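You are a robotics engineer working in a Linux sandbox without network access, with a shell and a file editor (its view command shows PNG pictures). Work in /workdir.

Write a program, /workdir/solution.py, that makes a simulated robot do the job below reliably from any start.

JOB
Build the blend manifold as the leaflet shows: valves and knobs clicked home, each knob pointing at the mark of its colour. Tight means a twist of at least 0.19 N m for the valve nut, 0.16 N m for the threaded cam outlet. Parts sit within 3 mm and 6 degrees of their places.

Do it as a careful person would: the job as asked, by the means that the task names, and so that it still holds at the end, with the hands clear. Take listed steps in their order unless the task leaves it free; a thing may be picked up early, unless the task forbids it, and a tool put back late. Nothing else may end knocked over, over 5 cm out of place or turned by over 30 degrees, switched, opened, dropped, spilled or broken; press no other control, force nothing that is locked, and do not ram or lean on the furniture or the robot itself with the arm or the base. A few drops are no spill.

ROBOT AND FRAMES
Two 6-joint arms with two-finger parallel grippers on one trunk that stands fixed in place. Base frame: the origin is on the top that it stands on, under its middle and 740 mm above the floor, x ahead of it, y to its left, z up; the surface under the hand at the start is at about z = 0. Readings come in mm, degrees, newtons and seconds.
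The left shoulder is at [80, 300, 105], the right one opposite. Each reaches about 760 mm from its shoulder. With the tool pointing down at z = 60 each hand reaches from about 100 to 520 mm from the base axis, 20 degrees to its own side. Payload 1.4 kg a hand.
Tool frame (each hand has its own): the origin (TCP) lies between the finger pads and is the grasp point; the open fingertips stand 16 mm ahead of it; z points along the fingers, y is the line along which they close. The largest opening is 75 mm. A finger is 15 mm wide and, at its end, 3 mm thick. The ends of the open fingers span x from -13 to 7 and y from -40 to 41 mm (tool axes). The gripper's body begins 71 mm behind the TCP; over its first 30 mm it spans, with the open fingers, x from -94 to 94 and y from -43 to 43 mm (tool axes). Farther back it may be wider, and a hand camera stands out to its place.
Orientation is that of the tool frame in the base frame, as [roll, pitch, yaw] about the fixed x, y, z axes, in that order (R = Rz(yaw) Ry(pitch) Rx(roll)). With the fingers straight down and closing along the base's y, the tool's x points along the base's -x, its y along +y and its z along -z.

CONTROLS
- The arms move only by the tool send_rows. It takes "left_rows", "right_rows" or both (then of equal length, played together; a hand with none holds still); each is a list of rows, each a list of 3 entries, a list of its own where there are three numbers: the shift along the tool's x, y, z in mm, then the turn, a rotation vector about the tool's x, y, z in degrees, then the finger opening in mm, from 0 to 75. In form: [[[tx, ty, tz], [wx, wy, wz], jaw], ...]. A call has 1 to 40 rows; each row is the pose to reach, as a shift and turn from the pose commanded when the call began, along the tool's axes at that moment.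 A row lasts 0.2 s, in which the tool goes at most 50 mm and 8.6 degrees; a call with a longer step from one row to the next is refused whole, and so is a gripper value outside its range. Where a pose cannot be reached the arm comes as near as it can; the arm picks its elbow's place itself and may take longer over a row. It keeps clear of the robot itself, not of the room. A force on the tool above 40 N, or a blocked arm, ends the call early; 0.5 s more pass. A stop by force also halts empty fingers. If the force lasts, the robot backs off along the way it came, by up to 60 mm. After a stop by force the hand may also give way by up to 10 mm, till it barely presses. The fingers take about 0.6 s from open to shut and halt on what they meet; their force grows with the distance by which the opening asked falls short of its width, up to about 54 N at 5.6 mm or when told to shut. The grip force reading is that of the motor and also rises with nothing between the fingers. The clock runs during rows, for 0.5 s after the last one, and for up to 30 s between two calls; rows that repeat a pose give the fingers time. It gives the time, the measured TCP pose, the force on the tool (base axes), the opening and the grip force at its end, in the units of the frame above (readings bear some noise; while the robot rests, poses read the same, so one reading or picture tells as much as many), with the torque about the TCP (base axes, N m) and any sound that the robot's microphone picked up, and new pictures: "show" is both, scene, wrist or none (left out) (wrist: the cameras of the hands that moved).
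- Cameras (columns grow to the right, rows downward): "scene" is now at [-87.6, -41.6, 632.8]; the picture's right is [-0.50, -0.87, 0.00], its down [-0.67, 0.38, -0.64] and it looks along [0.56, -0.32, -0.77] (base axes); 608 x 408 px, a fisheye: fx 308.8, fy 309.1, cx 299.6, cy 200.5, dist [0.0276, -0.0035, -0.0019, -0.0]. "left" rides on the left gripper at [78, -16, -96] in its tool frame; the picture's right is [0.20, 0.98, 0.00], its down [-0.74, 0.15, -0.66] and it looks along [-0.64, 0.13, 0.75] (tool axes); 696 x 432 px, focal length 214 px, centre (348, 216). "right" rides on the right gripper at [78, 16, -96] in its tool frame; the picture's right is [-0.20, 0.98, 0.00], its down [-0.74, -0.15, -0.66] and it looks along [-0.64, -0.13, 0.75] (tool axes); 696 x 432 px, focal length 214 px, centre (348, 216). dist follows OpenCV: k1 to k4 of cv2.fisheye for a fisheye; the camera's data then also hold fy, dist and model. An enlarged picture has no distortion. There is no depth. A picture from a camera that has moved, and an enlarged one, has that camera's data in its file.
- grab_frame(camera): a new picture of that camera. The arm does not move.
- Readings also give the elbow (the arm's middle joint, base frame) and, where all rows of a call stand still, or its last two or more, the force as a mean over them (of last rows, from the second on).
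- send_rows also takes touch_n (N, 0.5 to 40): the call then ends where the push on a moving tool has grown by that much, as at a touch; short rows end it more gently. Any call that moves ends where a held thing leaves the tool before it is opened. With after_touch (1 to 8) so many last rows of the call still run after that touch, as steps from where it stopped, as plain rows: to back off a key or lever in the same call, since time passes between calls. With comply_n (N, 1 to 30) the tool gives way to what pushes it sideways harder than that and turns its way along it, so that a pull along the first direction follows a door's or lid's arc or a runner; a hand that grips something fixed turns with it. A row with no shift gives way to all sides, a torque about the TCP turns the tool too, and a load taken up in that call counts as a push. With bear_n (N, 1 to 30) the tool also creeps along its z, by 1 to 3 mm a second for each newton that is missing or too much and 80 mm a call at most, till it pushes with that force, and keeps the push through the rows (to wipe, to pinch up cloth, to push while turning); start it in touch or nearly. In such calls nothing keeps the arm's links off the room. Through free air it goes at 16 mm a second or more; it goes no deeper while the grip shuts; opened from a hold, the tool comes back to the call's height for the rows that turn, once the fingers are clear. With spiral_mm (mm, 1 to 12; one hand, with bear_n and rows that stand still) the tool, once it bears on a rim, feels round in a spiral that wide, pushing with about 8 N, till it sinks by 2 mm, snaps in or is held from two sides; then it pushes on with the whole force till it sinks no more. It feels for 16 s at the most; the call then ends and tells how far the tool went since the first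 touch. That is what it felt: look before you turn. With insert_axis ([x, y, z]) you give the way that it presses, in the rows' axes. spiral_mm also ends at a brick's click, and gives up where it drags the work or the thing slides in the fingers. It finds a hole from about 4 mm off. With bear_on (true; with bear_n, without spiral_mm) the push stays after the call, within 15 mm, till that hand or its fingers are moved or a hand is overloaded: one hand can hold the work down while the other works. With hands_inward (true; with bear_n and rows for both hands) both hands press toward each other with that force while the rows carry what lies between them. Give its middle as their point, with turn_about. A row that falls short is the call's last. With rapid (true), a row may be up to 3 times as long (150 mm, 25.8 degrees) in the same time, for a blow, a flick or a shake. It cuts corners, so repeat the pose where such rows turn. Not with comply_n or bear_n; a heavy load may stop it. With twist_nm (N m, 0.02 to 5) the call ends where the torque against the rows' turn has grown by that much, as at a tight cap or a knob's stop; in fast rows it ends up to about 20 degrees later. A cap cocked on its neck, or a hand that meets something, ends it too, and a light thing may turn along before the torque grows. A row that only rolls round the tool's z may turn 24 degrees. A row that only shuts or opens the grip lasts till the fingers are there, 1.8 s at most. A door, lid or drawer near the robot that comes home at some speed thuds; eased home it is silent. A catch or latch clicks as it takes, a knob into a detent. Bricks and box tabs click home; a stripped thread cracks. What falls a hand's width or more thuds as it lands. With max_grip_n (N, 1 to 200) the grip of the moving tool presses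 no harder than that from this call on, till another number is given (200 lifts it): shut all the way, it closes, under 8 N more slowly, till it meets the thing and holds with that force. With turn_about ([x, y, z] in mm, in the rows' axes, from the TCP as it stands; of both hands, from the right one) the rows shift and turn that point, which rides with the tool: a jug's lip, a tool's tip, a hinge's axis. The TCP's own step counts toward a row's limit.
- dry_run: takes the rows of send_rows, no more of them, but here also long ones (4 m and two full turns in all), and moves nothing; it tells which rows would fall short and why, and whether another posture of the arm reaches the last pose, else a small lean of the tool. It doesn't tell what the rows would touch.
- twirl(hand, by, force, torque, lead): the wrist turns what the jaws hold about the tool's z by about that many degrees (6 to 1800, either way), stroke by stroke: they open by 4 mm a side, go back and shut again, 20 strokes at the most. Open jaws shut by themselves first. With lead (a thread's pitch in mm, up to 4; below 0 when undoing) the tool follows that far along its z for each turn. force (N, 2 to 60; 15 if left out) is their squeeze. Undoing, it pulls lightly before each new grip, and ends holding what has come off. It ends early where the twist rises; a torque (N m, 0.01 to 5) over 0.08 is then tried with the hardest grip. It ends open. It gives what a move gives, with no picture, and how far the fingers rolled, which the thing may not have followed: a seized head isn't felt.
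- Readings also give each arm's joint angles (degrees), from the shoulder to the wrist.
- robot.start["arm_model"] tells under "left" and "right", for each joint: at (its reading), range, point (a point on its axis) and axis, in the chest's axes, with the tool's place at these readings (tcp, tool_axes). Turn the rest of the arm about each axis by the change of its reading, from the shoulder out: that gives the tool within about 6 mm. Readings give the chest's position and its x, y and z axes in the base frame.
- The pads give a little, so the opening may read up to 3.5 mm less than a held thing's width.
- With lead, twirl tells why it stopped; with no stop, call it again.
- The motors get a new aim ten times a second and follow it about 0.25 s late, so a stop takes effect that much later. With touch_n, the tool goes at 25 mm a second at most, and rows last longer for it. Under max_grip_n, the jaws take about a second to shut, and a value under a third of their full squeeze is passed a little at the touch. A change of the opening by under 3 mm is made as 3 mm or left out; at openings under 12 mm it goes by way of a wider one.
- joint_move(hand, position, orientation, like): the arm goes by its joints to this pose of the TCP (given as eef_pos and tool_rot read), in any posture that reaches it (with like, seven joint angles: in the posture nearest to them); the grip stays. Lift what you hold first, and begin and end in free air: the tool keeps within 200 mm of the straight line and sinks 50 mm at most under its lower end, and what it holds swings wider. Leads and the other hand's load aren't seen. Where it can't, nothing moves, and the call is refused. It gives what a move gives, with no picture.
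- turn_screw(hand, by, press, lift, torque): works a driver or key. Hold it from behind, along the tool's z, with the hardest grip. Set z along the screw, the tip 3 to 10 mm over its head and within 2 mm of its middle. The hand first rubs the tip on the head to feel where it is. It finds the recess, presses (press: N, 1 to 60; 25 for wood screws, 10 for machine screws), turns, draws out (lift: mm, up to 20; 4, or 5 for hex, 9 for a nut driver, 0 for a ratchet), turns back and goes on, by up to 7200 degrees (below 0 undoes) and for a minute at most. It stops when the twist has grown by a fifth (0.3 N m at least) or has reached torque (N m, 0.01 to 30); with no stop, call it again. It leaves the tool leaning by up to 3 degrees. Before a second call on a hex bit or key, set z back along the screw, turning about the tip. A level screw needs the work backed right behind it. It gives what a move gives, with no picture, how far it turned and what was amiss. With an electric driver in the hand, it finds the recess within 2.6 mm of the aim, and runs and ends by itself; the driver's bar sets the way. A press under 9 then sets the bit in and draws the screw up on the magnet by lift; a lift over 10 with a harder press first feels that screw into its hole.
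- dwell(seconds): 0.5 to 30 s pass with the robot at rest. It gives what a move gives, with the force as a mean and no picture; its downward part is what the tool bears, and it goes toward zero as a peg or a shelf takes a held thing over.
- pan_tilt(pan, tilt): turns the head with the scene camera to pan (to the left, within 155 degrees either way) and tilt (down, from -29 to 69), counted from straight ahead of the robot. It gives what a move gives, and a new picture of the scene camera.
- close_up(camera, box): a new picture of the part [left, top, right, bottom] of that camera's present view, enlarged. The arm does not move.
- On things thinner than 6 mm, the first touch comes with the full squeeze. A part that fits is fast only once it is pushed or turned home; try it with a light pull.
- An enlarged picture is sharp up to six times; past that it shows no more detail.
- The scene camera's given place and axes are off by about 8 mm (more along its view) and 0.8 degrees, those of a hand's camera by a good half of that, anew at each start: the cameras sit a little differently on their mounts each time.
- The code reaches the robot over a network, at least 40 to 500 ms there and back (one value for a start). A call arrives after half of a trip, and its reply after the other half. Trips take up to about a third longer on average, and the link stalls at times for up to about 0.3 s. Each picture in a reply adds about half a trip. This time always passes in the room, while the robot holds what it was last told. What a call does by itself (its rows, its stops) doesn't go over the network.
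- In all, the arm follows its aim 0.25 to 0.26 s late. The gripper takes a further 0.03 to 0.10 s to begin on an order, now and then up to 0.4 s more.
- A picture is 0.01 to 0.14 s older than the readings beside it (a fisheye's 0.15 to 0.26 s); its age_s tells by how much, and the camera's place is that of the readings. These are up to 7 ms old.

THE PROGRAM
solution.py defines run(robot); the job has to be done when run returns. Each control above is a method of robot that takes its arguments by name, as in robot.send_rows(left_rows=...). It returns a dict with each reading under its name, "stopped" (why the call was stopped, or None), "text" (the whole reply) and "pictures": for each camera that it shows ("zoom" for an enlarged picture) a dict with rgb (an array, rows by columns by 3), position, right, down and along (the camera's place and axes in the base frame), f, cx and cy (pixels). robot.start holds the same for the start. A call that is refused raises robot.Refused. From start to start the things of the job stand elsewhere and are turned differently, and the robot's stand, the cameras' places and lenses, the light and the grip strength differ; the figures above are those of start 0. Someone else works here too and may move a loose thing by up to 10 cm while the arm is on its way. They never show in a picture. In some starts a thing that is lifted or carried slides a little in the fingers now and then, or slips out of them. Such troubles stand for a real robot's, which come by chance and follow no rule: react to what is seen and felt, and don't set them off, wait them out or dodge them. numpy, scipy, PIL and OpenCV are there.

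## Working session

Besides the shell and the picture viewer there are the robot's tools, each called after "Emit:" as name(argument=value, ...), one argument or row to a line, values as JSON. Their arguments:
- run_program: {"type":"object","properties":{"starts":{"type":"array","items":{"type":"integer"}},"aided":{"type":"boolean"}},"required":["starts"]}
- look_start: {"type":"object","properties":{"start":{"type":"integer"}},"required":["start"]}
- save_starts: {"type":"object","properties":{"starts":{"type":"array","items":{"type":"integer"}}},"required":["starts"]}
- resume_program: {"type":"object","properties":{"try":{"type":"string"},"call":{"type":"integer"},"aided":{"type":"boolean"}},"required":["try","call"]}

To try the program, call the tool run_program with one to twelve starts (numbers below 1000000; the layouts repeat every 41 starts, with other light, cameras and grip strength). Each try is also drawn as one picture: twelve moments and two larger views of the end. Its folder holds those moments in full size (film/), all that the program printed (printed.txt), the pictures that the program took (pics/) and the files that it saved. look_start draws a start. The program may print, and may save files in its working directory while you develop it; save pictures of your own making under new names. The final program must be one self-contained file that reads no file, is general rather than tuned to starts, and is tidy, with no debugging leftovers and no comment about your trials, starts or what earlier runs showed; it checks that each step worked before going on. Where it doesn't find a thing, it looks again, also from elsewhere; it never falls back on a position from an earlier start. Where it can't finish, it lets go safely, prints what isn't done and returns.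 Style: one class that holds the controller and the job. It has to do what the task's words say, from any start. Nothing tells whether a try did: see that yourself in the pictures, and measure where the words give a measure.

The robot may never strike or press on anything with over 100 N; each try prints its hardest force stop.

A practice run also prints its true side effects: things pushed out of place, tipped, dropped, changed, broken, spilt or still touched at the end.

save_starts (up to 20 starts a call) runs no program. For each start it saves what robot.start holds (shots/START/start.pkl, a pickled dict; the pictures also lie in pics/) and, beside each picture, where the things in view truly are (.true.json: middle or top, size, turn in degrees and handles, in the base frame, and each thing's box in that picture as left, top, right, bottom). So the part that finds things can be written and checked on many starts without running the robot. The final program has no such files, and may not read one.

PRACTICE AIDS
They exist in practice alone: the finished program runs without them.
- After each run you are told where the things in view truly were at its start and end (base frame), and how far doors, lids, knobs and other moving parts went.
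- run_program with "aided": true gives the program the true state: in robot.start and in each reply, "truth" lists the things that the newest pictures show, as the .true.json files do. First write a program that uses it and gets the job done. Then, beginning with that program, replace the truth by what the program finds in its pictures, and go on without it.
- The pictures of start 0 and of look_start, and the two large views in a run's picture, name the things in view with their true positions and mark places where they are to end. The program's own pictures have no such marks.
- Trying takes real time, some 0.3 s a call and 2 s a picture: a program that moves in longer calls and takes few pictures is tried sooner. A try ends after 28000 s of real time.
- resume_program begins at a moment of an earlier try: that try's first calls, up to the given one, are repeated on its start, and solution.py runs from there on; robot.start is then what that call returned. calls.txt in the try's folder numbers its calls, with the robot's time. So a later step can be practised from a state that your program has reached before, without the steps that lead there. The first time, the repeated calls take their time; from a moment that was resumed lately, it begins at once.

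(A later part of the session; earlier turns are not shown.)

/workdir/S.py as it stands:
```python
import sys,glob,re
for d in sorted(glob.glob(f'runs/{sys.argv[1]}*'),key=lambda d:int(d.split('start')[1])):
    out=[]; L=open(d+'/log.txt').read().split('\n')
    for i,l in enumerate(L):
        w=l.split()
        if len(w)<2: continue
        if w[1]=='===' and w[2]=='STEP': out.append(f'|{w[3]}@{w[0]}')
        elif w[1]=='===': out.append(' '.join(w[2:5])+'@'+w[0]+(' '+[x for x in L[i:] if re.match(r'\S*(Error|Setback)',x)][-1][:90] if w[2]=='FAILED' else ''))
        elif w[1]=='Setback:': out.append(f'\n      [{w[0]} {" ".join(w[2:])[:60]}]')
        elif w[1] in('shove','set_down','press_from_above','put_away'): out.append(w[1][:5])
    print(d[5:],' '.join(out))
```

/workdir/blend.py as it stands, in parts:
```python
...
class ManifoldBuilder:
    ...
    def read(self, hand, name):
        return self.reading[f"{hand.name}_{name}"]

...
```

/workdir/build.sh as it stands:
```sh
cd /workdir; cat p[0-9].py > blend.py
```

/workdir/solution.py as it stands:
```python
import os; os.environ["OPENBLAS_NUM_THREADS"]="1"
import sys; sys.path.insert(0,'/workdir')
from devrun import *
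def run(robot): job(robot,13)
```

Emit:
run_program(
  starts=[218,247,249,251,253,254,255,257,258,260,262,263],
)

```text
start 218: the program ran to its end; ended at 1990 s after 1006 calls; force stops 0; side effects: none; picture: runs/074_start218/film.png
truly, at the start (base frame, mm): check ball middle [227.0, 212.0, 8.0], turned -12.0 degrees; check ball middle [486.0, 54.0, 8.0], turned 14.0 degrees; check ball middle [399.0, -164.0, 8.0], turned 59.0 degrees; metering valve middle [320.0, 235.0, 14.0], turned 118.0 degrees; valve nut middle [453.0, -534.0, 9.0], turned -154.0 degrees; blue knob middle [184.0, -593.0, 10.0], turned -56.0 degrees; metering valve middle [401.0, 146.0, 14.0], turned -126.0 degrees; valve nut middle [207.0, -294.0, 9.0], turned 67.0 degrees; metering valve middle [240.0, -4.0, 12.0], turned 126.0 degrees; valve nut middle [412.0, -428.0, 9.0], turned 125.0 degrees; green knob middle [356.0, -569.0, 10.0], turned 96.0 degrees; threaded cam outlet middle [201.0, -110.0, 14.0], turned -118.0 degrees; leaflet middle [595.0, -189.0, 133.0], turned -86.0 degrees; manifold parts board middle [149.0, 62.0, 9.0], turned -121.0 degrees
truly, at the end (base frame, mm): metering valve middle [300.0, -242.0, 70.0], turned 57.0 degrees; valve nut middle [300.0, -167.0, 60.0], turned -72.0 degrees; blue knob middle [295.0, -92.0, 90.0], turned -90.0 degrees; metering valve middle [300.0, -92.0, 70.0], turned 144.0 degrees; valve nut middle [300.0, -242.0, 60.0], turned -143.0 degrees; yellow knob middle [296.0, -167.0, 90.0], turned -91.0 degrees; metering valve middle [300.0, -167.0, 70.0], turned -101.0 degrees; valve nut middle [300.0, -92.0, 60.0], turned -34.0 degrees; green knob middle [296.0, -242.0, 90.0], turned -91.0 degrees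; threaded cam outlet middle [300.0, -315.0, 59.0], turned 137.0 degrees

start 247: the program ran to its end; ended at 1947 s after 895 calls; force stops 0; side effects: none; picture: runs/074_start247/film.png
truly, at the start (base frame, mm): check ball middle [469.0, 109.0, 8.0], turned -34.0 degrees; check ball middle [479.0, -218.0, 8.0], turned 141.0 degrees; metering valve middle [418.0, 141.0, 14.0], turned 65.0 degrees; valve nut middle [454.0, -550.0, 9.0], turned 38.0 degrees; blue knob middle [474.0, -649.0, 10.0], turned -72.0 degrees; metering valve middle [425.0, 79.0, 14.0], turned -13.0 degrees; yellow knob middle [367.0, -589.0, 10.0], turned 26.0 degrees; metering valve middle [479.0, -55.0, 12.0], turned -88.0 degrees; valve nut middle [160.0, -724.0, 9.0], turned -14.0 degrees; green knob middle [192.0, -601.0, 10.0], turned 106.0 degrees; threaded cam outlet middle [237.0, 131.0, 14.0], turned -32.0 degrees; manifold parts board middle [330.0, 45.0, 9.0], turned -90.0 degrees
truly, at the end (base frame, mm): metering valve middle [350.0, -217.0, 70.0], turned 49.0 degrees; valve nut middle [350.0, -217.0, 60.0], turned 77.0 degrees; blue knob middle [346.0, -142.0, 90.0], turned -91.0 degrees; metering valve middle [350.0, -292.0, 70.0], turned 119.0 degrees; valve nut middle [350.0, -292.0, 60.0], turned 147.0 degrees; yellow knob middle [345.0, -217.0, 90.0], turned -90.0 degrees; metering valve middle [350.0, -142.0, 70.0], turned -84.0 degrees; valve nut middle [350.0, -142.0, 60.0], turned 173.0 degrees; green knob middle [345.0, -292.0, 90.0], turned -90.0 degrees; threaded cam outlet middle [350.0, -365.0, 59.0], turned 135.0 degrees

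start 249: the program ran to its end; ended at 1882 s after 922 calls; force stops 0; side effects: none; picture: runs/074_start249/film.png
truly, at the start (base frame, mm): check ball middle [510.0, 191.0, 8.0], turned -131.0 degrees; metering valve middle [299.0, 214.0, 23.0], turned 160.0 degrees; valve nut middle [378.0, -491.0, 9.0], turned -87.0 degrees; blue knob middle [494.0, -495.0, 10.0], turned 3.0 degrees; metering valve middle [467.0, 147.0, 14.0], turned -55.0 degrees; valve nut middle [221.0, -251.0, 9.0], turned -165.0 degrees; yellow knob middle [422.0, -335.0, 10.0], turned -157.0 degrees; metering valve middle [446.0, 1.0, 14.0], turned 23.0 degrees; valve nut middle [262.0, -630.0, 9.0], turned 119.0 degrees; green knob middle [458.0, -405.0, 10.0], turned 27.0 degrees; threaded cam outlet middle [460.0, -236.0, 14.0], turned 36.0 degrees; manifold parts board middle [322.0, 181.0, 9.0], turned -111.0 degrees; leaflet middle [618.0, -109.0, 133.0], turned -89.0 degrees
truly, at the end (base frame, mm): metering valve middle [350.0, -192.0, 70.0], turned 113.0 degrees; valve nut middle [350.0, -192.0, 60.0], turned 84.0 degrees; blue knob middle [345.0, -42.0, 90.0], turned -90.0 degrees; metering valve middle [350.0, -42.0, 70.0], turned -63.0 degrees; valve nut middle [350.0, -42.0, 60.0], turned -41.0 degrees; yellow knob middle [345.0, -117.0, 90.0], turned -90.0 degrees; metering valve middle [350.0, -117.0, 70.0], turned 179.0 degrees; valve nut middle [350.0, -117.0, 60.0], turned -74.0 degrees; green knob middle [345.0, -192.0, 90.0], turned -90.0 degrees; threaded cam outlet middle [350.0, -265.0, 59.0], turned 156.0 degrees

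start 251: the program ran to its end; ended at 1612 s after 845 calls; force stops 0; side effects: none; picture: runs/074_start251/film.png
truly, at the start (base frame, mm): check ball middle [464.0, 44.0, 8.0], turned -35.0 degrees; check ball middle [490.0, 54.0, 8.0], turned 176.0 degrees; metering valve middle [313.0, 262.0, 12.0], turned 12.0 degrees; valve nut middle [173.0, -412.0, 9.0], turned -55.0 degrees; blue knob middle [563.0, -583.0, 10.0], turned 119.0 degrees; metering valve middle [414.0, 3.0, 12.0], turned -147.0 degrees; valve nut middle [210.0, -331.0, 9.0], turned 45.0 degrees; yellow knob middle [472.0, -412.0, 10.0], turned 15.0 degrees; metering valve middle [248.0, -40.0, 14.0], turned -53.0 degrees; valve nut middle [322.0, -536.0, 9.0], turned 54.0 degrees; green knob middle [397.0, -472.0, 10.0], turned -9.0 degrees; threaded cam outlet middle [485.0, 102.0, 14.0], turned 49.0 degrees; manifold parts board middle [294.0, 81.0, 9.0], turned -100.0 degrees
truly, at the end (base frame, mm): metering valve middle [350.0, -217.0, 70.0], turned -32.0 degrees; valve nut middle [350.0, -142.0, 60.0], turned 100.0 degrees; blue knob middle [346.0, -142.0, 90.0], turned -91.0 degrees; metering valve middle [350.0, -292.0, 70.0], turned -142.0 degrees; valve nut middle [350.0, -217.0, 60.0], turned 124.0 degrees; yellow knob middle [345.0, -217.0, 90.0], turned -90.0 degrees; metering valve middle [350.0, -142.0, 70.0], turned 169.0 degrees; valve nut middle [350.0, -292.0, 60.0], turned -166.0 degrees; green knob middle [346.0, -292.0, 90.0], turned -91.0 degrees; threaded cam outlet middle [350.0, -365.0, 59.0], turned 122.0 degrees

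start 253: the program ran to its end; ended at 1878 s after 978 calls; force stops 0; side effects: none; picture: runs/074_start253/film.png
truly, at the start (base frame, mm): check ball middle [403.0, 162.0, 8.0], turned -73.0 degrees; check ball middle [466.0, -106.0, 8.0], turned -56.0 degrees; metering valve middle [141.0, 192.0, 14.0], turned 13.0 degrees; valve nut middle [329.0, -581.0, 9.0], turned -74.0 degrees; blue knob middle [314.0, -666.0, 10.0], turned -123.0 degrees; metering valve middle [272.0, 113.0, 14.0], turned -173.0 degrees; valve nut middle [214.0, -605.0, 9.0], turned 63.0 degrees; yellow knob middle [419.0, -484.0, 10.0], turned -125.0 degrees; metering valve middle [291.0, 7.0, 11.0], turned 104.0 degrees; green knob middle [370.0, -414.0, 10.0], turned -108.0 degrees; threaded cam outlet middle [406.0, -90.0, 14.0], turned -130.0 degrees; leaflet middle [602.0, -236.0, 133.0], turned -90.0 degrees; manifold parts board middle [189.0, 110.0, 9.0], turned -105.0 degrees
truly, at the end (base frame, mm): metering valve middle [300.0, -242.0, 70.0], turned 156.0 degrees; valve nut middle [300.0, -167.0, 60.0], turned 82.0 degrees; blue knob middle [295.0, -92.0, 90.0], turned -90.0 degrees; metering valve middle [300.0, -167.0, 70.0], turned 141.0 degrees; valve nut middle [300.0, -92.0, 60.0], turned -97.0 degrees; yellow knob middle [295.0, -167.0, 90.0], turned -90.0 degrees; valve nut middle [300.0, -242.0, 60.0], turned -115.0 degrees; green knob middle [295.0, -242.0, 90.0], turned -90.0 degrees; threaded cam outlet middle [300.0, -315.0, 59.0], turned 17.0 degrees

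start 254: the program ran to its end; ended at 1557 s after 857 calls; force stops 0; side effects: none; picture: runs/074_start254/film.png
truly, at the start (base frame, mm): metering valve middle [358.0, 197.0, 11.0], turned -124.0 degrees; valve nut middle [217.0, -285.0, 9.0], turned -106.0 degrees; blue knob middle [502.0, -615.0, 10.0], turned -165.0 degrees; metering valve middle [258.0, -9.0, 16.0], turned -131.0 degrees; valve nut middle [452.0, -420.0, 9.0], turned 94.0 degrees; yellow knob middle [515.0, -524.0, 10.0], turned -64.0 degrees; metering valve middle [348.0, -65.0, 12.0], turned -17.0 degrees; valve nut middle [235.0, -656.0, 9.0], turned 14.0 degrees; green knob middle [273.0, -565.0, 10.0], turned -167.0 degrees; threaded cam outlet middle [393.0, 211.0, 14.0], turned -50.0 degrees; leaflet middle [660.0, -277.0, 133.0], turned -92.0 degrees; manifold parts board middle [330.0, 45.0, 9.0], turned -90.0 degrees
truly, at the end (base frame, mm): metering valve middle [350.0, -292.0, 70.0], turned -19.0 degrees; valve nut middle [350.0, -217.0, 60.0], turned -11.0 degrees; blue knob middle [345.0, -142.0, 90.0], turned -90.0 degrees; metering valve middle [350.0, -142.0, 70.0], turned -101.0 degrees; valve nut middle [350.0, -292.0, 60.0], turned -123.0 degrees; yellow knob middle [346.0, -217.0, 90.0], turned -91.0 degrees; metering valve middle [350.0, -217.0, 70.0], turned 168.0 degrees; valve nut middle [350.0, -142.0, 60.0], turned -146.0 degrees; green knob middle [345.0, -292.0, 90.0], turned -90.0 degrees; threaded cam outlet middle [350.0, -365.0, 59.0], turned 135.0 degrees

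start 255: the program ran to its end; ended at 1560 s after 817 calls; force stops 0; side effects: none; picture: runs/074_start255/film.png
truly, at the start (base frame, mm): check ball middle [509.0, 18.0, 8.0], turned 176.0 degrees; check ball middle [506.0, -123.0, 8.0], turned -114.0 degrees; metering valve middle [213.0, 175.0, 14.0], turned -105.0 degrees; valve nut middle [459.0, -312.0, 9.0], turned 123.0 degrees; blue knob middle [322.0, -432.0, 10.0], turned -34.0 degrees; metering valve middle [396.0, 162.0, 32.0], turned 89.0 degrees; valve nut middle [190.0, -346.0, 9.0], turned -102.0 degrees; yellow knob middle [398.0, -374.0, 10.0], turned 87.0 degrees; metering valve middle [326.0, 37.0, 14.0], turned -164.0 degrees; valve nut middle [305.0, -525.0, 9.0], turned 58.0 degrees; green knob middle [467.0, -382.0, 10.0], turned 53.0 degrees; threaded cam outlet middle [495.0, -46.0, 14.0], turned 17.0 degrees; manifold parts board middle [368.0, 162.0, 9.0], turned -91.0 degrees; leaflet middle [650.0, -144.0, 133.0], turned -92.0 degrees
truly, at the end (base frame, mm): metering valve middle [350.0, -117.0, 70.0], turned 166.0 degrees; valve nut middle [350.0, -192.0, 60.0], turned -79.0 degrees; blue knob middle [345.0, -42.0, 90.0], turned -90.0 degrees; metering valve middle [350.0, -42.0, 70.0], turned 118.0 degrees; valve nut middle [350.0, -42.0, 60.0], turned 145.0 degrees; yellow knob middle [345.0, -117.0, 90.0], turned -90.0 degrees; metering valve middle [350.0, -192.0, 70.0], turned 107.0 degrees; valve nut middle [350.0, -117.0, 60.0], turned -127.0 degrees; green knob middle [346.0, -192.0, 90.0], turned -91.0 degrees; threaded cam outlet middle [350.0, -265.0, 59.0], turned 156.0 degrees

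start 257: the program ran to its end; ended at 1806 s after 922 calls; force stops 0; side effects: none; picture: runs/074_start257/film.png
truly, at the start (base frame, mm): check ball middle [349.0, 186.0, 8.0], turned 40.0 degrees; check ball middle [257.0, -342.0, 8.0], turned -105.0 degrees; metering valve middle [455.0, 104.0, 14.0], turned -156.0 degrees; valve nut middle [165.0, -435.0, 9.0], turned -98.0 degrees; metering valve middle [439.0, -5.0, 12.0], turned -173.0 degrees; valve nut middle [254.0, -742.0, 9.0], turned -163.0 degrees; yellow knob middle [474.0, -459.0, 10.0], turned 58.0 degrees; metering valve middle [345.0, -9.0, 12.0], turned -81.0 degrees; valve nut middle [164.0, -358.0, 9.0], turned 98.0 degrees; green knob middle [506.0, -578.0, 10.0], turned 144.0 degrees; threaded cam outlet middle [483.0, -180.0, 14.0], turned 64.0 degrees; manifold parts board middle [201.0, -7.0, 9.0], turned -91.0 degrees; leaflet middle [650.0, -282.0, 133.0], turned -87.0 degrees
truly, at the end (base frame, mm): metering valve middle [350.0, -142.0, 70.0], turned 129.0 degrees; valve nut middle [350.0, -142.0, 60.0], turned 88.0 degrees; blue knob middle [345.0, -142.0, 90.0], turned -90.0 degrees; metering valve middle [350.0, -292.0, 70.0], turned -98.0 degrees; valve nut middle [350.0, -217.0, 60.0], turned -56.0 degrees; yellow knob middle [345.0, -217.0, 90.0], turned -90.0 degrees; metering valve middle [350.0, -217.0, 70.0], turned 72.0 degrees; valve nut middle [350.0, -292.0, 60.0], turned 71.0 degrees; green knob middle [345.0, -292.0, 90.0], turned -90.0 degrees; threaded cam outlet middle [350.0, -365.0, 59.0], turned 141.0 degrees

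start 258: the program ran to its end; ended at 1737 s after 896 calls; force stops 0; side effects: none; picture: runs/074_start258/film.png
truly, at the start (base frame, mm): check ball middle [430.0, 1.0, 8.0], turned -120.0 degrees; check ball middle [380.0, -119.0, 8.0], turned 144.0 degrees; metering valve middle [211.0, 176.0, 14.0], turned -41.0 degrees; valve nut middle [195.0, -310.0, 9.0], turned -162.0 degrees; blue knob middle [283.0, -689.0, 10.0], turned 81.0 degrees; metering valve middle [398.0, 151.0, 14.0], turned -172.0 degrees; valve nut middle [122.0, -598.0, 9.0], turned -70.0 degrees; yellow knob middle [285.0, -482.0, 10.0], turned 136.0 degrees; metering valve middle [180.0, 53.0, 23.0], turned -32.0 degrees; valve nut middle [201.0, -668.0, 9.0], turned 28.0 degrees; green knob middle [306.0, -567.0, 10.0], turned -9.0 degrees; threaded cam outlet middle [426.0, -295.0, 14.0], turned -59.0 degrees; leaflet middle [592.0, -182.0, 133.0], turned -91.0 degrees; manifold parts board middle [210.0, 82.0, 9.0], turned -78.0 degrees
truly, at the end (base frame, mm): metering valve middle [300.0, -242.0, 70.0], turned 127.0 degrees; valve nut middle [300.0, -242.0, 60.0], turned -172.0 degrees; blue knob middle [296.0, -92.0, 90.0], turned -91.0 degrees; metering valve middle [300.0, -92.0, 70.0], turned 176.0 degrees; valve nut middle [300.0, -167.0, 60.0], turned 92.0 degrees; yellow knob middle [295.0, -167.0, 90.0], turned -90.0 degrees; metering valve middle [300.0, -167.0, 70.0], turned 124.0 degrees; valve nut middle [300.0, -92.0, 60.0], turned -129.0 degrees; green knob middle [295.0, -242.0, 90.0], turned -90.0 degrees; threaded cam outlet middle [300.0, -315.0, 59.0], turned 140.0 degrees

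start 260: the program ran to its end; ended at 1695 s after 884 calls; force stops 0; side effects: none; picture: runs/074_start260/film.png
truly, at the start (base frame, mm): check ball middle [452.0, -99.0, 8.0], turned -172.0 degrees; check ball middle [336.0, 217.0, 8.0], turned 74.0 degrees; check ball middle [424.0, -57.0, 8.0], turned -62.0 degrees; metering valve middle [234.0, 250.0, 12.0], turned -81.0 degrees; valve nut middle [170.0, -241.0, 9.0], turned -150.0 degrees; blue knob middle [428.0, -567.0, 10.0], turned -42.0 degrees; metering valve middle [364.0, 149.0, 11.0], turned 88.0 degrees; valve nut middle [251.0, -468.0, 9.0], turned 17.0 degrees; yellow knob middle [411.0, -332.0, 10.0], turned -112.0 degrees; metering valve middle [450.0, 83.0, 12.0], turned -94.0 degrees; valve nut middle [212.0, -364.0, 9.0], turned 56.0 degrees; green knob middle [410.0, -464.0, 10.0], turned -37.0 degrees; threaded cam outlet middle [373.0, -56.0, 14.0], turned -4.0 degrees; leaflet middle [607.0, -278.0, 133.0], turned -92.0 degrees; manifold parts board middle [238.0, 86.0, 9.0], turned -93.0 degrees
truly, at the end (base frame, mm): metering valve middle [300.0, -242.0, 70.0], turned 102.0 degrees; valve nut middle [300.0, -242.0, 60.0], turned 20.0 degrees; blue knob middle [295.0, -92.0, 90.0], turned -90.0 degrees; valve nut middle [300.0, -167.0, 60.0], turned 161.0 degrees; yellow knob middle [295.0, -167.0, 90.0], turned -90.0 degrees; metering valve middle [300.0, -167.0, 70.0], turned -67.0 degrees; valve nut middle [300.0, -92.0, 60.0], turned 78.0 degrees; green knob middle [295.0, -242.0, 90.0], turned -90.0 degrees; threaded cam outlet middle [300.0, -315.0, 59.0], turned 134.0 degrees

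start 262: the program ran to its end; ended at 1574 s after 905 calls; force stops 0; side effects: none; picture: runs/074_start262/film.png
truly, at the start (base frame, mm): check ball middle [381.0, 48.0, 8.0], turned 178.0 degrees; check ball middle [515.0, 152.0, 8.0], turned -38.0 degrees; check ball middle [406.0, 241.0, 8.0], turned 35.0 degrees; metering valve middle [235.0, 165.0, 14.0], turned -9.0 degrees; valve nut middle [236.0, -123.0, 9.0], turned -51.0 degrees; blue knob middle [182.0, -460.0, 10.0], turned -159.0 degrees; metering valve middle [371.0, 133.0, 32.0], turned 102.0 degrees; valve nut middle [428.0, -498.0, 9.0], turned 38.0 degrees; yellow knob middle [449.0, -354.0, 10.0], turned 79.0 degrees; metering valve middle [329.0, 43.0, 18.0], turned -94.0 degrees; valve nut middle [256.0, -371.0, 9.0], turned -92.0 degrees; green knob middle [349.0, -373.0, 10.0], turned 91.0 degrees; threaded cam outlet middle [491.0, 74.0, 14.0], turned 69.0 degrees; leaflet middle [606.0, -238.0, 133.0], turned -87.0 degrees; manifold parts board middle [343.0, 128.0, 9.0], turned -78.0 degrees
truly, at the end (base frame, mm): metering valve middle [350.0, -117.0, 70.0], turned 171.0 degrees; valve nut middle [350.0, -117.0, 60.0], turned 31.0 degrees; blue knob middle [345.0, -42.0, 90.0], turned -90.0 degrees; metering valve middle [350.0, -42.0, 70.0], turned 146.0 degrees; valve nut middle [350.0, -42.0, 60.0], turned -153.0 degrees; yellow knob middle [345.0, -117.0, 90.0], turned -90.0 degrees; metering valve middle [350.0, -192.0, 70.0], turned 12.0 degrees; valve nut middle [350.0, -192.0, 60.0], turned 47.0 degrees; green knob middle [345.0, -192.0, 90.0], turned -90.0 degrees; threaded cam outlet middle [350.0, -265.0, 59.0], turned 150.0 degrees

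start 263: the program ran to its end; ended at 1516 s after 859 calls; force stops 0; side effects: none; picture: runs/074_start263/film.png
truly, at the start (base frame, mm): check ball middle [458.0, 128.0, 8.0], turned 78.0 degrees; check ball middle [513.0, -99.0, 8.0], turned -88.0 degrees; metering valve middle [523.0, 62.0, 14.0], turned 140.0 degrees; valve nut middle [359.0, -589.0, 9.0], turned 80.0 degrees; blue knob middle [346.0, -656.0, 10.0], turned -69.0 degrees; metering valve middle [514.0, 3.0, 14.0], turned -17.0 degrees; valve nut middle [504.0, -328.0, 9.0], turned 123.0 degrees; yellow knob middle [428.0, -494.0, 10.0], turned -152.0 degrees; metering valve middle [496.0, -159.0, 12.0], turned -65.0 degrees; valve nut middle [107.0, -424.0, 9.0], turned -37.0 degrees; green knob middle [528.0, -510.0, 10.0], turned 4.0 degrees; threaded cam outlet middle [547.0, 137.0, 14.0], turned -20.0 degrees; leaflet middle [666.0, -209.0, 133.0], turned -90.0 degrees; manifold parts board middle [234.0, 55.0, 9.0], turned -112.0 degrees
truly, at the end (base frame, mm): metering valve middle [350.0, -217.0, 70.0], turned -105.0 degrees; valve nut middle [350.0, -142.0, 60.0], turned -90.0 degrees; blue knob middle [345.0, -142.0, 90.0], turned -90.0 degrees; metering valve middle [350.0, -292.0, 70.0], turned -132.0 degrees; valve nut middle [350.0, -217.0, 60.0], turned 176.0 degrees; yellow knob middle [345.0, -217.0, 90.0], turned -90.0 degrees; metering valve middle [350.0, -142.0, 70.0], turned 174.0 degrees; valve nut middle [350.0, -292.0, 60.0], turned -44.0 degrees; green knob middle [345.0, -292.0, 90.0], turned -90.0 degrees; threaded cam outlet middle [350.0, -365.0, 59.0], turned 125.0 degrees
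```

```bash
cd /workdir; python S.py 074 | sed 's/ set_d//g; s/|[0-9]*@[0-9]* *//g' | cut -c1-200; grep -l VALUEERROR runs/074*/log.txt; grep -h "nut.*t180" runs/074_start218/log.txt | grep -- "->" | head -4 | cut -c1-120
```

```text
074_start218 
      [235 the valve slipped in the fingers.] 
      [269 the fingers did not shut on the valve.] 
      [739 the yellow slipped in the fingers.] 
      [802 the green slipped in the fingers.] DONE real 1608@1004
074_start247 
      [171 the valve is no longer where it was.] 
      [228 the valve slipped in the fingers.] DONE real 1543@893
074_start249 DONE real 1570@920
074_start251 DONE real 1295@843
074_start253 
      [286 the valve does not go onto its seat.] put_a 
      [836 the outlet slipped in the fingers.] DONE real 1559@976
074_start254 DONE real 1395@855
074_start255 DONE real 1278@815
074_start257 
      [336 the nut is no longer where it was.] 
      [729 the green is no longer where it was.] DONE real 1495@920
074_start258 
      [223 the valve is no longer where it was.] 
      [654 the blue slipped in the fingers.] DONE real 1427@894
074_start260 DONE real 1426@882
074_start262 DONE real 1336@903
074_start263 
      [714 the outlet is no longer where it was.] DONE real 1307@857
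```

```bash
cd /workdir; sh build.sh; awk 'length>120' blend.py; cp blend.py solution.py; wc solution.py; python -c "import ast;ast.parse(open('solution.py').read());print('ok')"; grep -nE "open\(|truth|pickle|imwrite|np\.save|np\.load" solution.py | head; head -30 solution.py
```

```text
  1917  12036 102598 solution.py
ok
"""Builds the blend manifold: check balls, valves, nuts, knobs and the outlet.

Lengths are in mm, angles in degrees, poses are 4 x 4 matrices in the base frame.
Things are found by fitting their shapes to pictures. The arms are calibrated on the manifold and the board.
"""
from contextlib import suppress
from functools import lru_cache
from types import SimpleNamespace as Record

import cv2
import numpy as np
from scipy.optimize import approx_fprime
from scipy.spatial import ConvexHull, QhullError
from scipy.spatial.transform import Rotation

# ---------------------------------------------------------------- geometry

UP = np.array([0.0, 0.0, 1.0])


def frame(place=(0, 0, 0), turn=(0, 0, 0)):
    """The pose with this origin and rotation vector."""
    pose = np.eye(4)
    pose[:3, :3] = cv2.Rodrigues(np.radians(np.array(turn, float)))[0]
    pose[:3, 3] = place
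    return pose


def turned(axis, angles):
    """Turns about the axis "x", "y" or "z", for one angle or a stack of them."""
```

Emit:
run_program(
  starts=[30,31,32,33,34,35,36,37,38,39,40],
)

```text
start 30: the program ran to its end; ended at 493 s after 309 calls; force stops 0; side effects: none; picture: runs/075_start30/film.png
truly, at the start (base frame, mm): check ball middle [386.0, 53.0, 17.0], turned -147.0 degrees; check ball middle [500.0, -116.0, 8.0], turned 115.0 degrees; metering valve middle [296.0, 112.0, 16.0], turned 131.0 degrees; valve nut middle [468.0, -281.0, 9.0], turned -90.0 degrees; blue knob middle [291.0, -650.0, 10.0], turned -167.0 degrees; metering valve middle [243.0, 45.0, 12.0], turned -135.0 degrees; valve nut middle [436.0, -711.0, 9.0], turned 125.0 degrees; metering valve middle [248.0, -60.0, 12.0], turned 117.0 degrees; valve nut middle [466.0, -364.0, 9.0], turned -88.0 degrees; threaded cam outlet middle [407.0, 199.0, 14.0], turned 146.0 degrees; leaflet middle [608.0, -312.0, 133.0], turned -89.0 degrees; manifold parts board middle [353.0, 30.0, 9.0], turned -86.0 degrees
truly, at the end (base frame, mm): check ball middle [350.0, -219.0, 34.0], turned -133.0 degrees; check ball middle [500.0, -116.0, 8.0], turned 115.0 degrees; metering valve middle [296.0, 112.0, 16.0], turned 132.0 degrees; valve nut middle [468.0, -281.0, 9.0], turned -90.0 degrees; blue knob middle [291.0, -650.0, 10.0], turned -167.0 degrees; metering valve middle [243.0, 45.0, 12.0], turned -135.0 degrees; valve nut middle [436.0, -711.0, 9.0], turned 125.0 degrees; yellow knob middle [158.0, -416.0, 10.0], turned -19.0 degrees; metering valve middle [248.0, -60.0, 12.0], turned 117.0 degrees; valve nut middle [466.0, -364.0, 9.0],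 turned -88.0 degrees; green knob middle [246.0, -468.0, 10.0], turned -172.0 degrees; threaded cam outlet middle [407.0, 199.0, 14.0], turned 146.0 degrees
Setback: the ball is no longer where it was.
Setback: the ball is no longer where it was.
Setback: the ball is no longer where it was.
Setback: the ball is no longer where it was.
Setback: the ball is no longer where it was.
Setback: the ball is no longer where it was.
Setback: the ball is no longer where it was.
Setback: the ball is no longer where it was.
Stopped, as a step has failed again and again. Not fitted: ball, valve, valve, valve, nut, nut, nut, blue, yellow, green, outlet

start 31: the program ran to its end; ended at 1805 s after 879 calls; force stops 0; side effects: none; picture: runs/075_start31/film.png
truly, at the start (base frame, mm): check ball middle [409.0, 37.0, 8.0], turned 80.0 degrees; metering valve middle [391.0, 165.0, 14.0], turned -41.0 degrees; valve nut middle [148.0, -289.0, 9.0], turned -85.0 degrees; blue knob middle [321.0, -614.0, 10.0], turned -105.0 degrees; metering valve middle [460.0, 79.0, 14.0], turned 110.0 degrees; valve nut middle [247.0, -159.0, 9.0], turned -166.0 degrees; yellow knob middle [425.0, -472.0, 10.0], turned -134.0 degrees; metering valve middle [512.0, -1.0, 12.0], turned -161.0 degrees; valve nut middle [461.0, -594.0, 9.0], turned 9.0 degrees; green knob middle [249.0, -535.0, 10.0], turned -174.0 degrees; threaded cam outlet middle [451.0, -194.0, 14.0], turned -164.0 degrees; leaflet middle [636.0, -281.0, 133.0], turned -97.0 degrees; manifold parts board middle [330.0, 45.0, 9.0], turned -90.0 degrees
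truly, at the end (base frame, mm): valve nut middle [350.0, -292.0, 60.0], turned -158.0 degrees; blue knob middle [345.0, -142.0, 90.0], turned -90.0 degrees; valve nut middle [350.0, -142.0, 60.0], turned -86.0 degrees; yellow knob middle [345.0, -217.0, 90.0], turned -90.0 degrees; metering valve middle [350.0, -292.0, 70.0], turned -132.0 degrees; valve nut middle [350.0, -217.0, 60.0], turned 179.0 degrees; green knob middle [345.0, -292.0, 90.0], turned -90.0 degrees; threaded cam outlet middle [350.0, -365.0, 59.0], turned 150.0 degrees
Setback: the green slipped in the fingers.
The manifold is built.

start 32: the program ran to its end; ended at 1915 s after 963 calls; force stops 0; side effects: none; picture: runs/075_start32/film.png
truly, at the start (base frame, mm): check ball middle [426.0, 69.0, 8.0], turned 49.0 degrees; metering valve middle [441.0, 185.0, 14.0], turned -158.0 degrees; valve nut middle [263.0, -512.0, 9.0], turned -9.0 degrees; blue knob middle [401.0, -586.0, 10.0], turned 24.0 degrees; metering valve middle [509.0, 143.0, 14.0], turned -153.0 degrees; valve nut middle [505.0, -302.0, 9.0], turned -48.0 degrees; yellow knob middle [424.0, -318.0, 10.0], turned -20.0 degrees; metering valve middle [357.0, 106.0, 25.0], turned -144.0 degrees; valve nut middle [143.0, -213.0, 9.0], turned -63.0 degrees; green knob middle [421.0, -470.0, 10.0], turned 64.0 degrees; threaded cam outlet middle [463.0, -56.0, 14.0], turned -154.0 degrees; manifold parts board middle [345.0, 126.0, 9.0], turned -90.0 degrees; leaflet middle [650.0, -162.0, 133.0], turned -91.0 degrees
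truly, at the end (base frame, mm): valve nut middle [350.0, -117.0, 60.0], turned 158.0 degrees; blue knob middle [345.0, -42.0, 90.0], turned -90.0 degrees; metering valve middle [350.0, -192.0, 70.0], turned 146.0 degrees; valve nut middle [350.0, -42.0, 60.0], turned 75.0 degrees; yellow knob middle [345.0, -117.0, 90.0], turned -90.0 degrees; valve nut middle [350.0, -192.0, 60.0], turned -132.0 degrees; green knob middle [346.0, -192.0, 90.0], turned -91.0 degrees; threaded cam outlet middle [350.0, -265.0, 59.0], turned 152.0 degrees
Setback: the valve slipped in the fingers.
The manifold is built.

start 33: the program ran to its end; ended at 1592 s after 849 calls; force stops 0; side effects: none; picture: runs/075_start33/film.png
truly, at the start (base frame, mm): check ball middle [427.0, 126.0, 8.0], turned 23.0 degrees; check ball middle [241.0, -256.0, 8.0], turned 0.0 degrees; check ball middle [417.0, 86.0, 8.0], turned 22.0 degrees; metering valve middle [241.0, 92.0, 14.0], turned 141.0 degrees; valve nut middle [490.0, -303.0, 9.0], turned -11.0 degrees; blue knob middle [220.0, -720.0, 10.0], turned -156.0 degrees; metering valve middle [315.0, 14.0, 23.0], turned -130.0 degrees; valve nut middle [233.0, -397.0, 9.0], turned 112.0 degrees; yellow knob middle [357.0, -462.0, 10.0], turned -82.0 degrees; metering valve middle [374.0, -57.0, 12.0], turned 115.0 degrees; valve nut middle [290.0, -521.0, 9.0], turned -120.0 degrees; green knob middle [383.0, -630.0, 10.0], turned 70.0 degrees; threaded cam outlet middle [271.0, 211.0, 14.0], turned 85.0 degrees; manifold parts board middle [311.0, 55.0, 9.0], turned -100.0 degrees; leaflet middle [646.0, -274.0, 133.0], turned -87.0 degrees
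truly, at the end (base frame, mm): valve nut middle [350.0, -292.0, 60.0], turned 113.0 degrees; blue knob middle [345.0, -142.0, 90.0], turned -90.0 degrees; valve nut middle [350.0, -142.0, 60.0], turned -92.0 degrees; yellow knob middle [345.0, -217.0, 90.0], turned -90.0 degrees; metering valve middle [350.0, -292.0, 70.0], turned -149.0 degrees; valve nut middle [350.0, -217.0, 60.0], turned 34.0 degrees; green knob middle [345.0, -292.0, 90.0], turned -90.0 degrees; threaded cam outlet middle [350.0, -365.0, 59.0], turned 137.0 degrees
The manifold is built.

start 34: the program ran to its end; ended at 3278 s after 1349 calls; force stops 0; side effects: none; picture: runs/075_start34/film.png
truly, at the start (base frame, mm): check ball middle [372.0, -50.0, 8.0], turned 144.0 degrees; metering valve middle [295.0, 206.0, 14.0], turned 134.0 degrees; blue knob middle [303.0, -681.0, 10.0], turned -32.0 degrees; metering valve middle [383.0, 134.0, 14.0], turned -39.0 degrees; valve nut middle [425.0, -215.0, 9.0], turned 73.0 degrees; yellow knob middle [272.0, -426.0, 10.0], turned 148.0 degrees; metering valve middle [276.0, 39.0, 23.0], turned -138.0 degrees; valve nut middle [80.0, -562.0, 9.0], turned 132.0 degrees; green knob middle [242.0, -544.0, 10.0], turned 155.0 degrees; threaded cam outlet middle [389.0, 34.0, 14.0], turned 59.0 degrees; leaflet middle [584.0, -129.0, 133.0], turned -91.0 degrees; manifold parts board middle [280.0, 95.0, 9.0], turned -90.0 degrees
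truly, at the end (base frame, mm): metering valve middle [300.0, -167.0, 70.0], turned -174.0 degrees; valve nut middle [172.0, -433.0, 9.0], turned 166.0 degrees; blue knob middle [303.0, -681.0, 10.0], turned -32.0 degrees; metering valve middle [65.0, 22.0, 11.0], turned -135.0 degrees; valve nut middle [425.0, -215.0, 9.0], turned 73.0 degrees; yellow knob middle [272.0, -426.0, 10.0], turned 148.0 degrees; metering valve middle [300.0, -92.0, 70.0], turned 132.0 degrees; valve nut middle [80.0, -562.0, 9.0], turned 132.0 degrees; green knob middle [242.0, -544.0, 10.0], turned 155.0 degrees; threaded cam outlet middle [389.0, 34.0, 14.0], turned 59.0 degrees
Setback: the valve slipped in the fingers.
Setback: no valve is to be seen.
Setback: no valve is to be seen.
Setback: no valve is to be seen.
Setback: no valve is to be seen.
Setback: no valve is to be seen.
Setback: no valve is to be seen.
Setback: no valve is to be seen.
Setback: no valve is to be seen.
Stopped, as a step has failed again and again. Not fitted: valve, nut, nut, nut, blue, yellow, green, outlet

start 35: the program ran to its end; ended at 1665 s after 842 calls; force stops 0; side effects: none; picture: runs/075_start35/film.png
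truly, at the start (base frame, mm): check ball middle [493.0, 49.0, 8.0], turned 160.0 degrees; check ball middle [457.0, 108.0, 8.0], turned -10.0 degrees; metering valve middle [391.0, 161.0, 14.0], turned -71.0 degrees; valve nut middle [465.0, -518.0, 9.0], turned 18.0 degrees; blue knob middle [284.0, -386.0, 10.0], turned -80.0 degrees; metering valve middle [244.0, 121.0, 23.0], turned -133.0 degrees; valve nut middle [205.0, -275.0, 9.0], turned 123.0 degrees; yellow knob middle [206.0, -347.0, 10.0], turned 112.0 degrees; metering valve middle [436.0, 0.0, 14.0], turned 26.0 degrees; valve nut middle [337.0, -555.0, 9.0], turned 27.0 degrees; green knob middle [228.0, -460.0, 10.0], turned -5.0 degrees; threaded cam outlet middle [236.0, -49.0, 14.0], turned 176.0 degrees; manifold parts board middle [309.0, 178.0, 9.0], turned -119.0 degrees; leaflet middle [640.0, -142.0, 133.0], turned -85.0 degrees
truly, at the end (base frame, mm): valve nut middle [350.0, -117.0, 60.0], turned 176.0 degrees; blue knob middle [345.0, -42.0, 90.0], turned -90.0 degrees; valve nut middle [350.0, -192.0, 60.0], turned 101.0 degrees; yellow knob middle [345.0, -117.0, 90.0], turned -90.0 degrees; metering valve middle [350.0, -192.0, 70.0], turned 163.0 degrees; valve nut middle [350.0, -42.0, 60.0], turned -136.0 degrees; green knob middle [345.0, -192.0, 90.0], turned -90.0 degrees; threaded cam outlet middle [350.0, -265.0, 59.0], turned 154.0 degrees
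The manifold is built.

start 36: the program ran to its end; ended at 3102 s after 1419 calls; force stops 0; side effects: none; picture: runs/075_start36/film.png
truly, at the start (base frame, mm): metering valve middle [137.0, 236.0, 14.0], turned -30.0 degrees; valve nut middle [344.0, -199.0, 9.0], turned -122.0 degrees; blue knob middle [131.0, -538.0, 10.0], turned -72.0 degrees; metering valve middle [92.0, 143.0, 12.0], turned 47.0 degrees; valve nut middle [327.0, -367.0, 9.0], turned 1.0 degrees; metering valve middle [211.0, 25.0, 24.0], turned 115.0 degrees; valve nut middle [27.0, -601.0, 9.0], turned 99.0 degrees; green knob middle [224.0, -485.0, 10.0], turned -12.0 degrees; threaded cam outlet middle [433.0, 137.0, 14.0], turned -32.0 degrees; leaflet middle [491.0, -151.0, 133.0], turned -90.0 degrees; manifold parts board middle [180.0, 145.0, 9.0], turned -90.0 degrees
truly, at the end (base frame, mm): valve nut middle [200.0, -117.0, 60.0], turned -8.0 degrees; blue knob middle [195.0, -42.0, 90.0], turned -90.0 degrees; valve nut middle [200.0, -192.0, 60.0], turned 128.0 degrees; yellow knob middle [195.0, -117.0, 90.0], turned -90.0 degrees; valve nut middle [200.0, -42.0, 60.0], turned -29.0 degrees; green knob middle [196.0, -192.0, 90.0], turned -91.0 degrees; threaded cam outlet middle [200.0, -265.0, 59.0], turned 15.0 degrees
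Setback: no valve is to be seen.
Setback: no valve is to be seen.
Setback: the valve is no longer where it was.
The manifold is built.

start 37: the program ran to its end; ended at 1960 s after 949 calls; force stops 0; side effects: none; picture: runs/075_start37/film.png
truly, at the start (base frame, mm): check ball middle [470.0, -92.0, 8.0], turned -158.0 degrees; check ball middle [452.0, -144.0, 8.0], turned -10.0 degrees; check ball middle [481.0, -45.0, 8.0], turned 149.0 degrees; metering valve middle [501.0, 181.0, 14.0], turned -112.0 degrees; valve nut middle [207.0, -159.0, 9.0], turned -1.0 degrees; metering valve middle [409.0, 142.0, 14.0], turned 78.0 degrees; valve nut middle [548.0, -376.0, 9.0], turned 116.0 degrees; yellow knob middle [471.0, -386.0, 10.0], turned -168.0 degrees; metering valve middle [351.0, 61.0, 11.0], turned -61.0 degrees; valve nut middle [318.0, -395.0, 9.0], turned 63.0 degrees; green knob middle [365.0, -486.0, 10.0], turned 45.0 degrees; threaded cam outlet middle [264.0, -32.0, 14.0], turned -57.0 degrees; manifold parts board middle [265.0, 156.0, 9.0], turned -82.0 degrees; leaflet middle [640.0, -106.0, 133.0], turned -89.0 degrees
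truly, at the end (base frame, mm): metering valve middle [350.0, -117.0, 70.0], turned 171.0 degrees; valve nut middle [350.0, -42.0, 60.0], turned 142.0 degrees; blue knob middle [345.0, -42.0, 90.0], turned -90.0 degrees; metering valve middle [350.0, -42.0, 70.0], turned -73.0 degrees; valve nut middle [350.0, -192.0, 60.0], turned 164.0 degrees; yellow knob middle [345.0, -117.0, 90.0], turned -90.0 degrees; metering valve middle [350.0, -192.0, 70.0], turned -124.0 degrees; valve nut middle [350.0, -117.0, 60.0], turned -174.0 degrees; green knob middle [345.0, -192.0, 90.0], turned -90.0 degrees; threaded cam outlet middle [350.0, -265.0, 59.0], turned 154.0 degrees
The manifold is built.

start 38: the program ran to its end; ended at 1512 s after 775 calls; force stops 0; side effects: none; picture: runs/075_start38/film.png
truly, at the start (base frame, mm): check ball middle [481.0, 65.0, 8.0], turned 96.0 degrees; metering valve middle [175.0, 126.0, 14.0], turned -179.0 degrees; valve nut middle [144.0, -480.0, 9.0], turned -154.0 degrees; blue knob middle [481.0, -478.0, 10.0], turned -165.0 degrees; metering valve middle [365.0, 120.0, 32.0], turned 104.0 degrees; valve nut middle [327.0, -633.0, 9.0], turned -167.0 degrees; metering valve middle [229.0, -25.0, 14.0], turned -54.0 degrees; valve nut middle [186.0, -287.0, 9.0], turned 179.0 degrees; green knob middle [329.0, -499.0, 10.0], turned 98.0 degrees; threaded cam outlet middle [405.0, -134.0, 14.0], turned 23.0 degrees; leaflet middle [604.0, -208.0, 133.0], turned -87.0 degrees; manifold parts board middle [338.0, 113.0, 9.0], turned -76.0 degrees
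truly, at the end (base frame, mm): metering valve middle [300.0, -167.0, 70.0], turned 175.0 degrees; valve nut middle [300.0, -92.0, 60.0], turned 64.0 degrees; blue knob middle [295.0, -92.0, 90.0], turned -90.0 degrees; metering valve middle [300.0, -92.0, 70.0], turned 149.0 degrees; valve nut middle [300.0, -167.0, 60.0], turned -26.0 degrees; yellow knob middle [295.0, -167.0, 90.0], turned -90.0 degrees; metering valve middle [300.0, -242.0, 70.0], turned 156.0 degrees; valve nut middle [300.0, -242.0, 60.0], turned -9.0 degrees; green knob middle [295.0, -242.0, 90.0], turned -90.0 degrees; threaded cam outlet middle [300.0, -315.0, 59.0], turned 138.0 degrees
Setback: the nut does not sit right.
The manifold is built.

start 39: the program ran to its end; ended at 1497 s after 806 calls; force stops 0; side effects: none; picture: runs/075_start39/film.png
truly, at the start (base frame, mm): check ball middle [446.0, 13.0, 8.0], turned 62.0 degrees; check ball middle [435.0, -162.0, 8.0], turned -94.0 degrees; check ball middle [203.0, 139.0, 8.0], turned 64.0 degrees; metering valve middle [399.0, 296.0, 12.0], turned 167.0 degrees; valve nut middle [110.0, -161.0, 9.0], turned -4.0 degrees; blue knob middle [310.0, -564.0, 10.0], turned -7.0 degrees; metering valve middle [202.0, 62.0, 14.0], turned 97.0 degrees; valve nut middle [423.0, -235.0, 9.0], turned 26.0 degrees; yellow knob middle [165.0, -477.0, 10.0], turned 175.0 degrees; metering valve middle [310.0, -14.0, 11.0], turned 103.0 degrees; valve nut middle [349.0, -421.0, 9.0], turned 69.0 degrees; green knob middle [490.0, -426.0, 10.0], turned 144.0 degrees; threaded cam outlet middle [186.0, -115.0, 14.0], turned 72.0 degrees; manifold parts board middle [378.0, 131.0, 9.0], turned -108.0 degrees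; leaflet middle [600.0, -145.0, 133.0], turned -94.0 degrees
truly, at the end (base frame, mm): metering valve middle [300.0, -167.0, 70.0], turned -67.0 degrees; valve nut middle [300.0, -167.0, 60.0], turned -70.0 degrees; blue knob middle [295.0, -92.0, 90.0], turned -90.0 degrees; metering valve middle [300.0, -92.0, 70.0], turned 38.0 degrees; valve nut middle [300.0, -242.0, 60.0], turned 124.0 degrees; yellow knob middle [295.0, -167.0, 90.0], turned -90.0 degrees; metering valve middle [300.0, -242.0, 70.0], turned -128.0 degrees; valve nut middle [300.0, -92.0, 60.0], turned -138.0 degrees; green knob middle [295.0, -242.0, 90.0], turned -90.0 degrees; threaded cam outlet middle [300.0, -315.0, 59.0], turned 136.0 degrees
The manifold is built.

start 40: the program ran to its end; ended at 1485 s after 852 calls; force stops 0; side effects: none; picture: runs/075_start40/film.png
truly, at the start (base frame, mm): check ball middle [204.0, -25.0, 8.0], turned 7.0 degrees; metering valve middle [419.0, 173.0, 14.0], turned 65.0 degrees; valve nut middle [211.0, -210.0, 9.0], turned -55.0 degrees; blue knob middle [133.0, -595.0, 10.0], turned -147.0 degrees; metering valve middle [372.0, 95.0, 14.0], turned 58.0 degrees; valve nut middle [78.0, -459.0, 9.0], turned -168.0 degrees; yellow knob middle [146.0, -445.0, 10.0], turned 50.0 degrees; metering valve middle [436.0, 34.0, 12.0], turned -81.0 degrees; valve nut middle [457.0, -379.0, 9.0], turned 50.0 degrees; green knob middle [289.0, -586.0, 10.0], turned -179.0 degrees; threaded cam outlet middle [427.0, -160.0, 14.0], turned -45.0 degrees; manifold parts board middle [280.0, 95.0, 9.0], turned -90.0 degrees; leaflet middle [602.0, -112.0, 133.0], turned -88.0 degrees
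truly, at the end (base frame, mm): metering valve middle [300.0, -92.0, 70.0], turned 171.0 degrees; valve nut middle [300.0, -167.0, 60.0], turned 177.0 degrees; blue knob middle [295.0, -92.0, 90.0], turned -90.0 degrees; metering valve middle [300.0, -242.0, 70.0], turned 115.0 degrees; valve nut middle [300.0, -242.0, 60.0], turned -176.0 degrees; yellow knob middle [296.0, -167.0, 90.0], turned -91.0 degrees; metering valve middle [300.0, -167.0, 70.0], turned 102.0 degrees; valve nut middle [300.0, -92.0, 60.0], turned -151.0 degrees; green knob middle [295.0, -242.0, 90.0], turned -90.0 degrees; threaded cam outlet middle [300.0, -315.0, 59.0], turned 136.0 degrees
The manifold is built.
```

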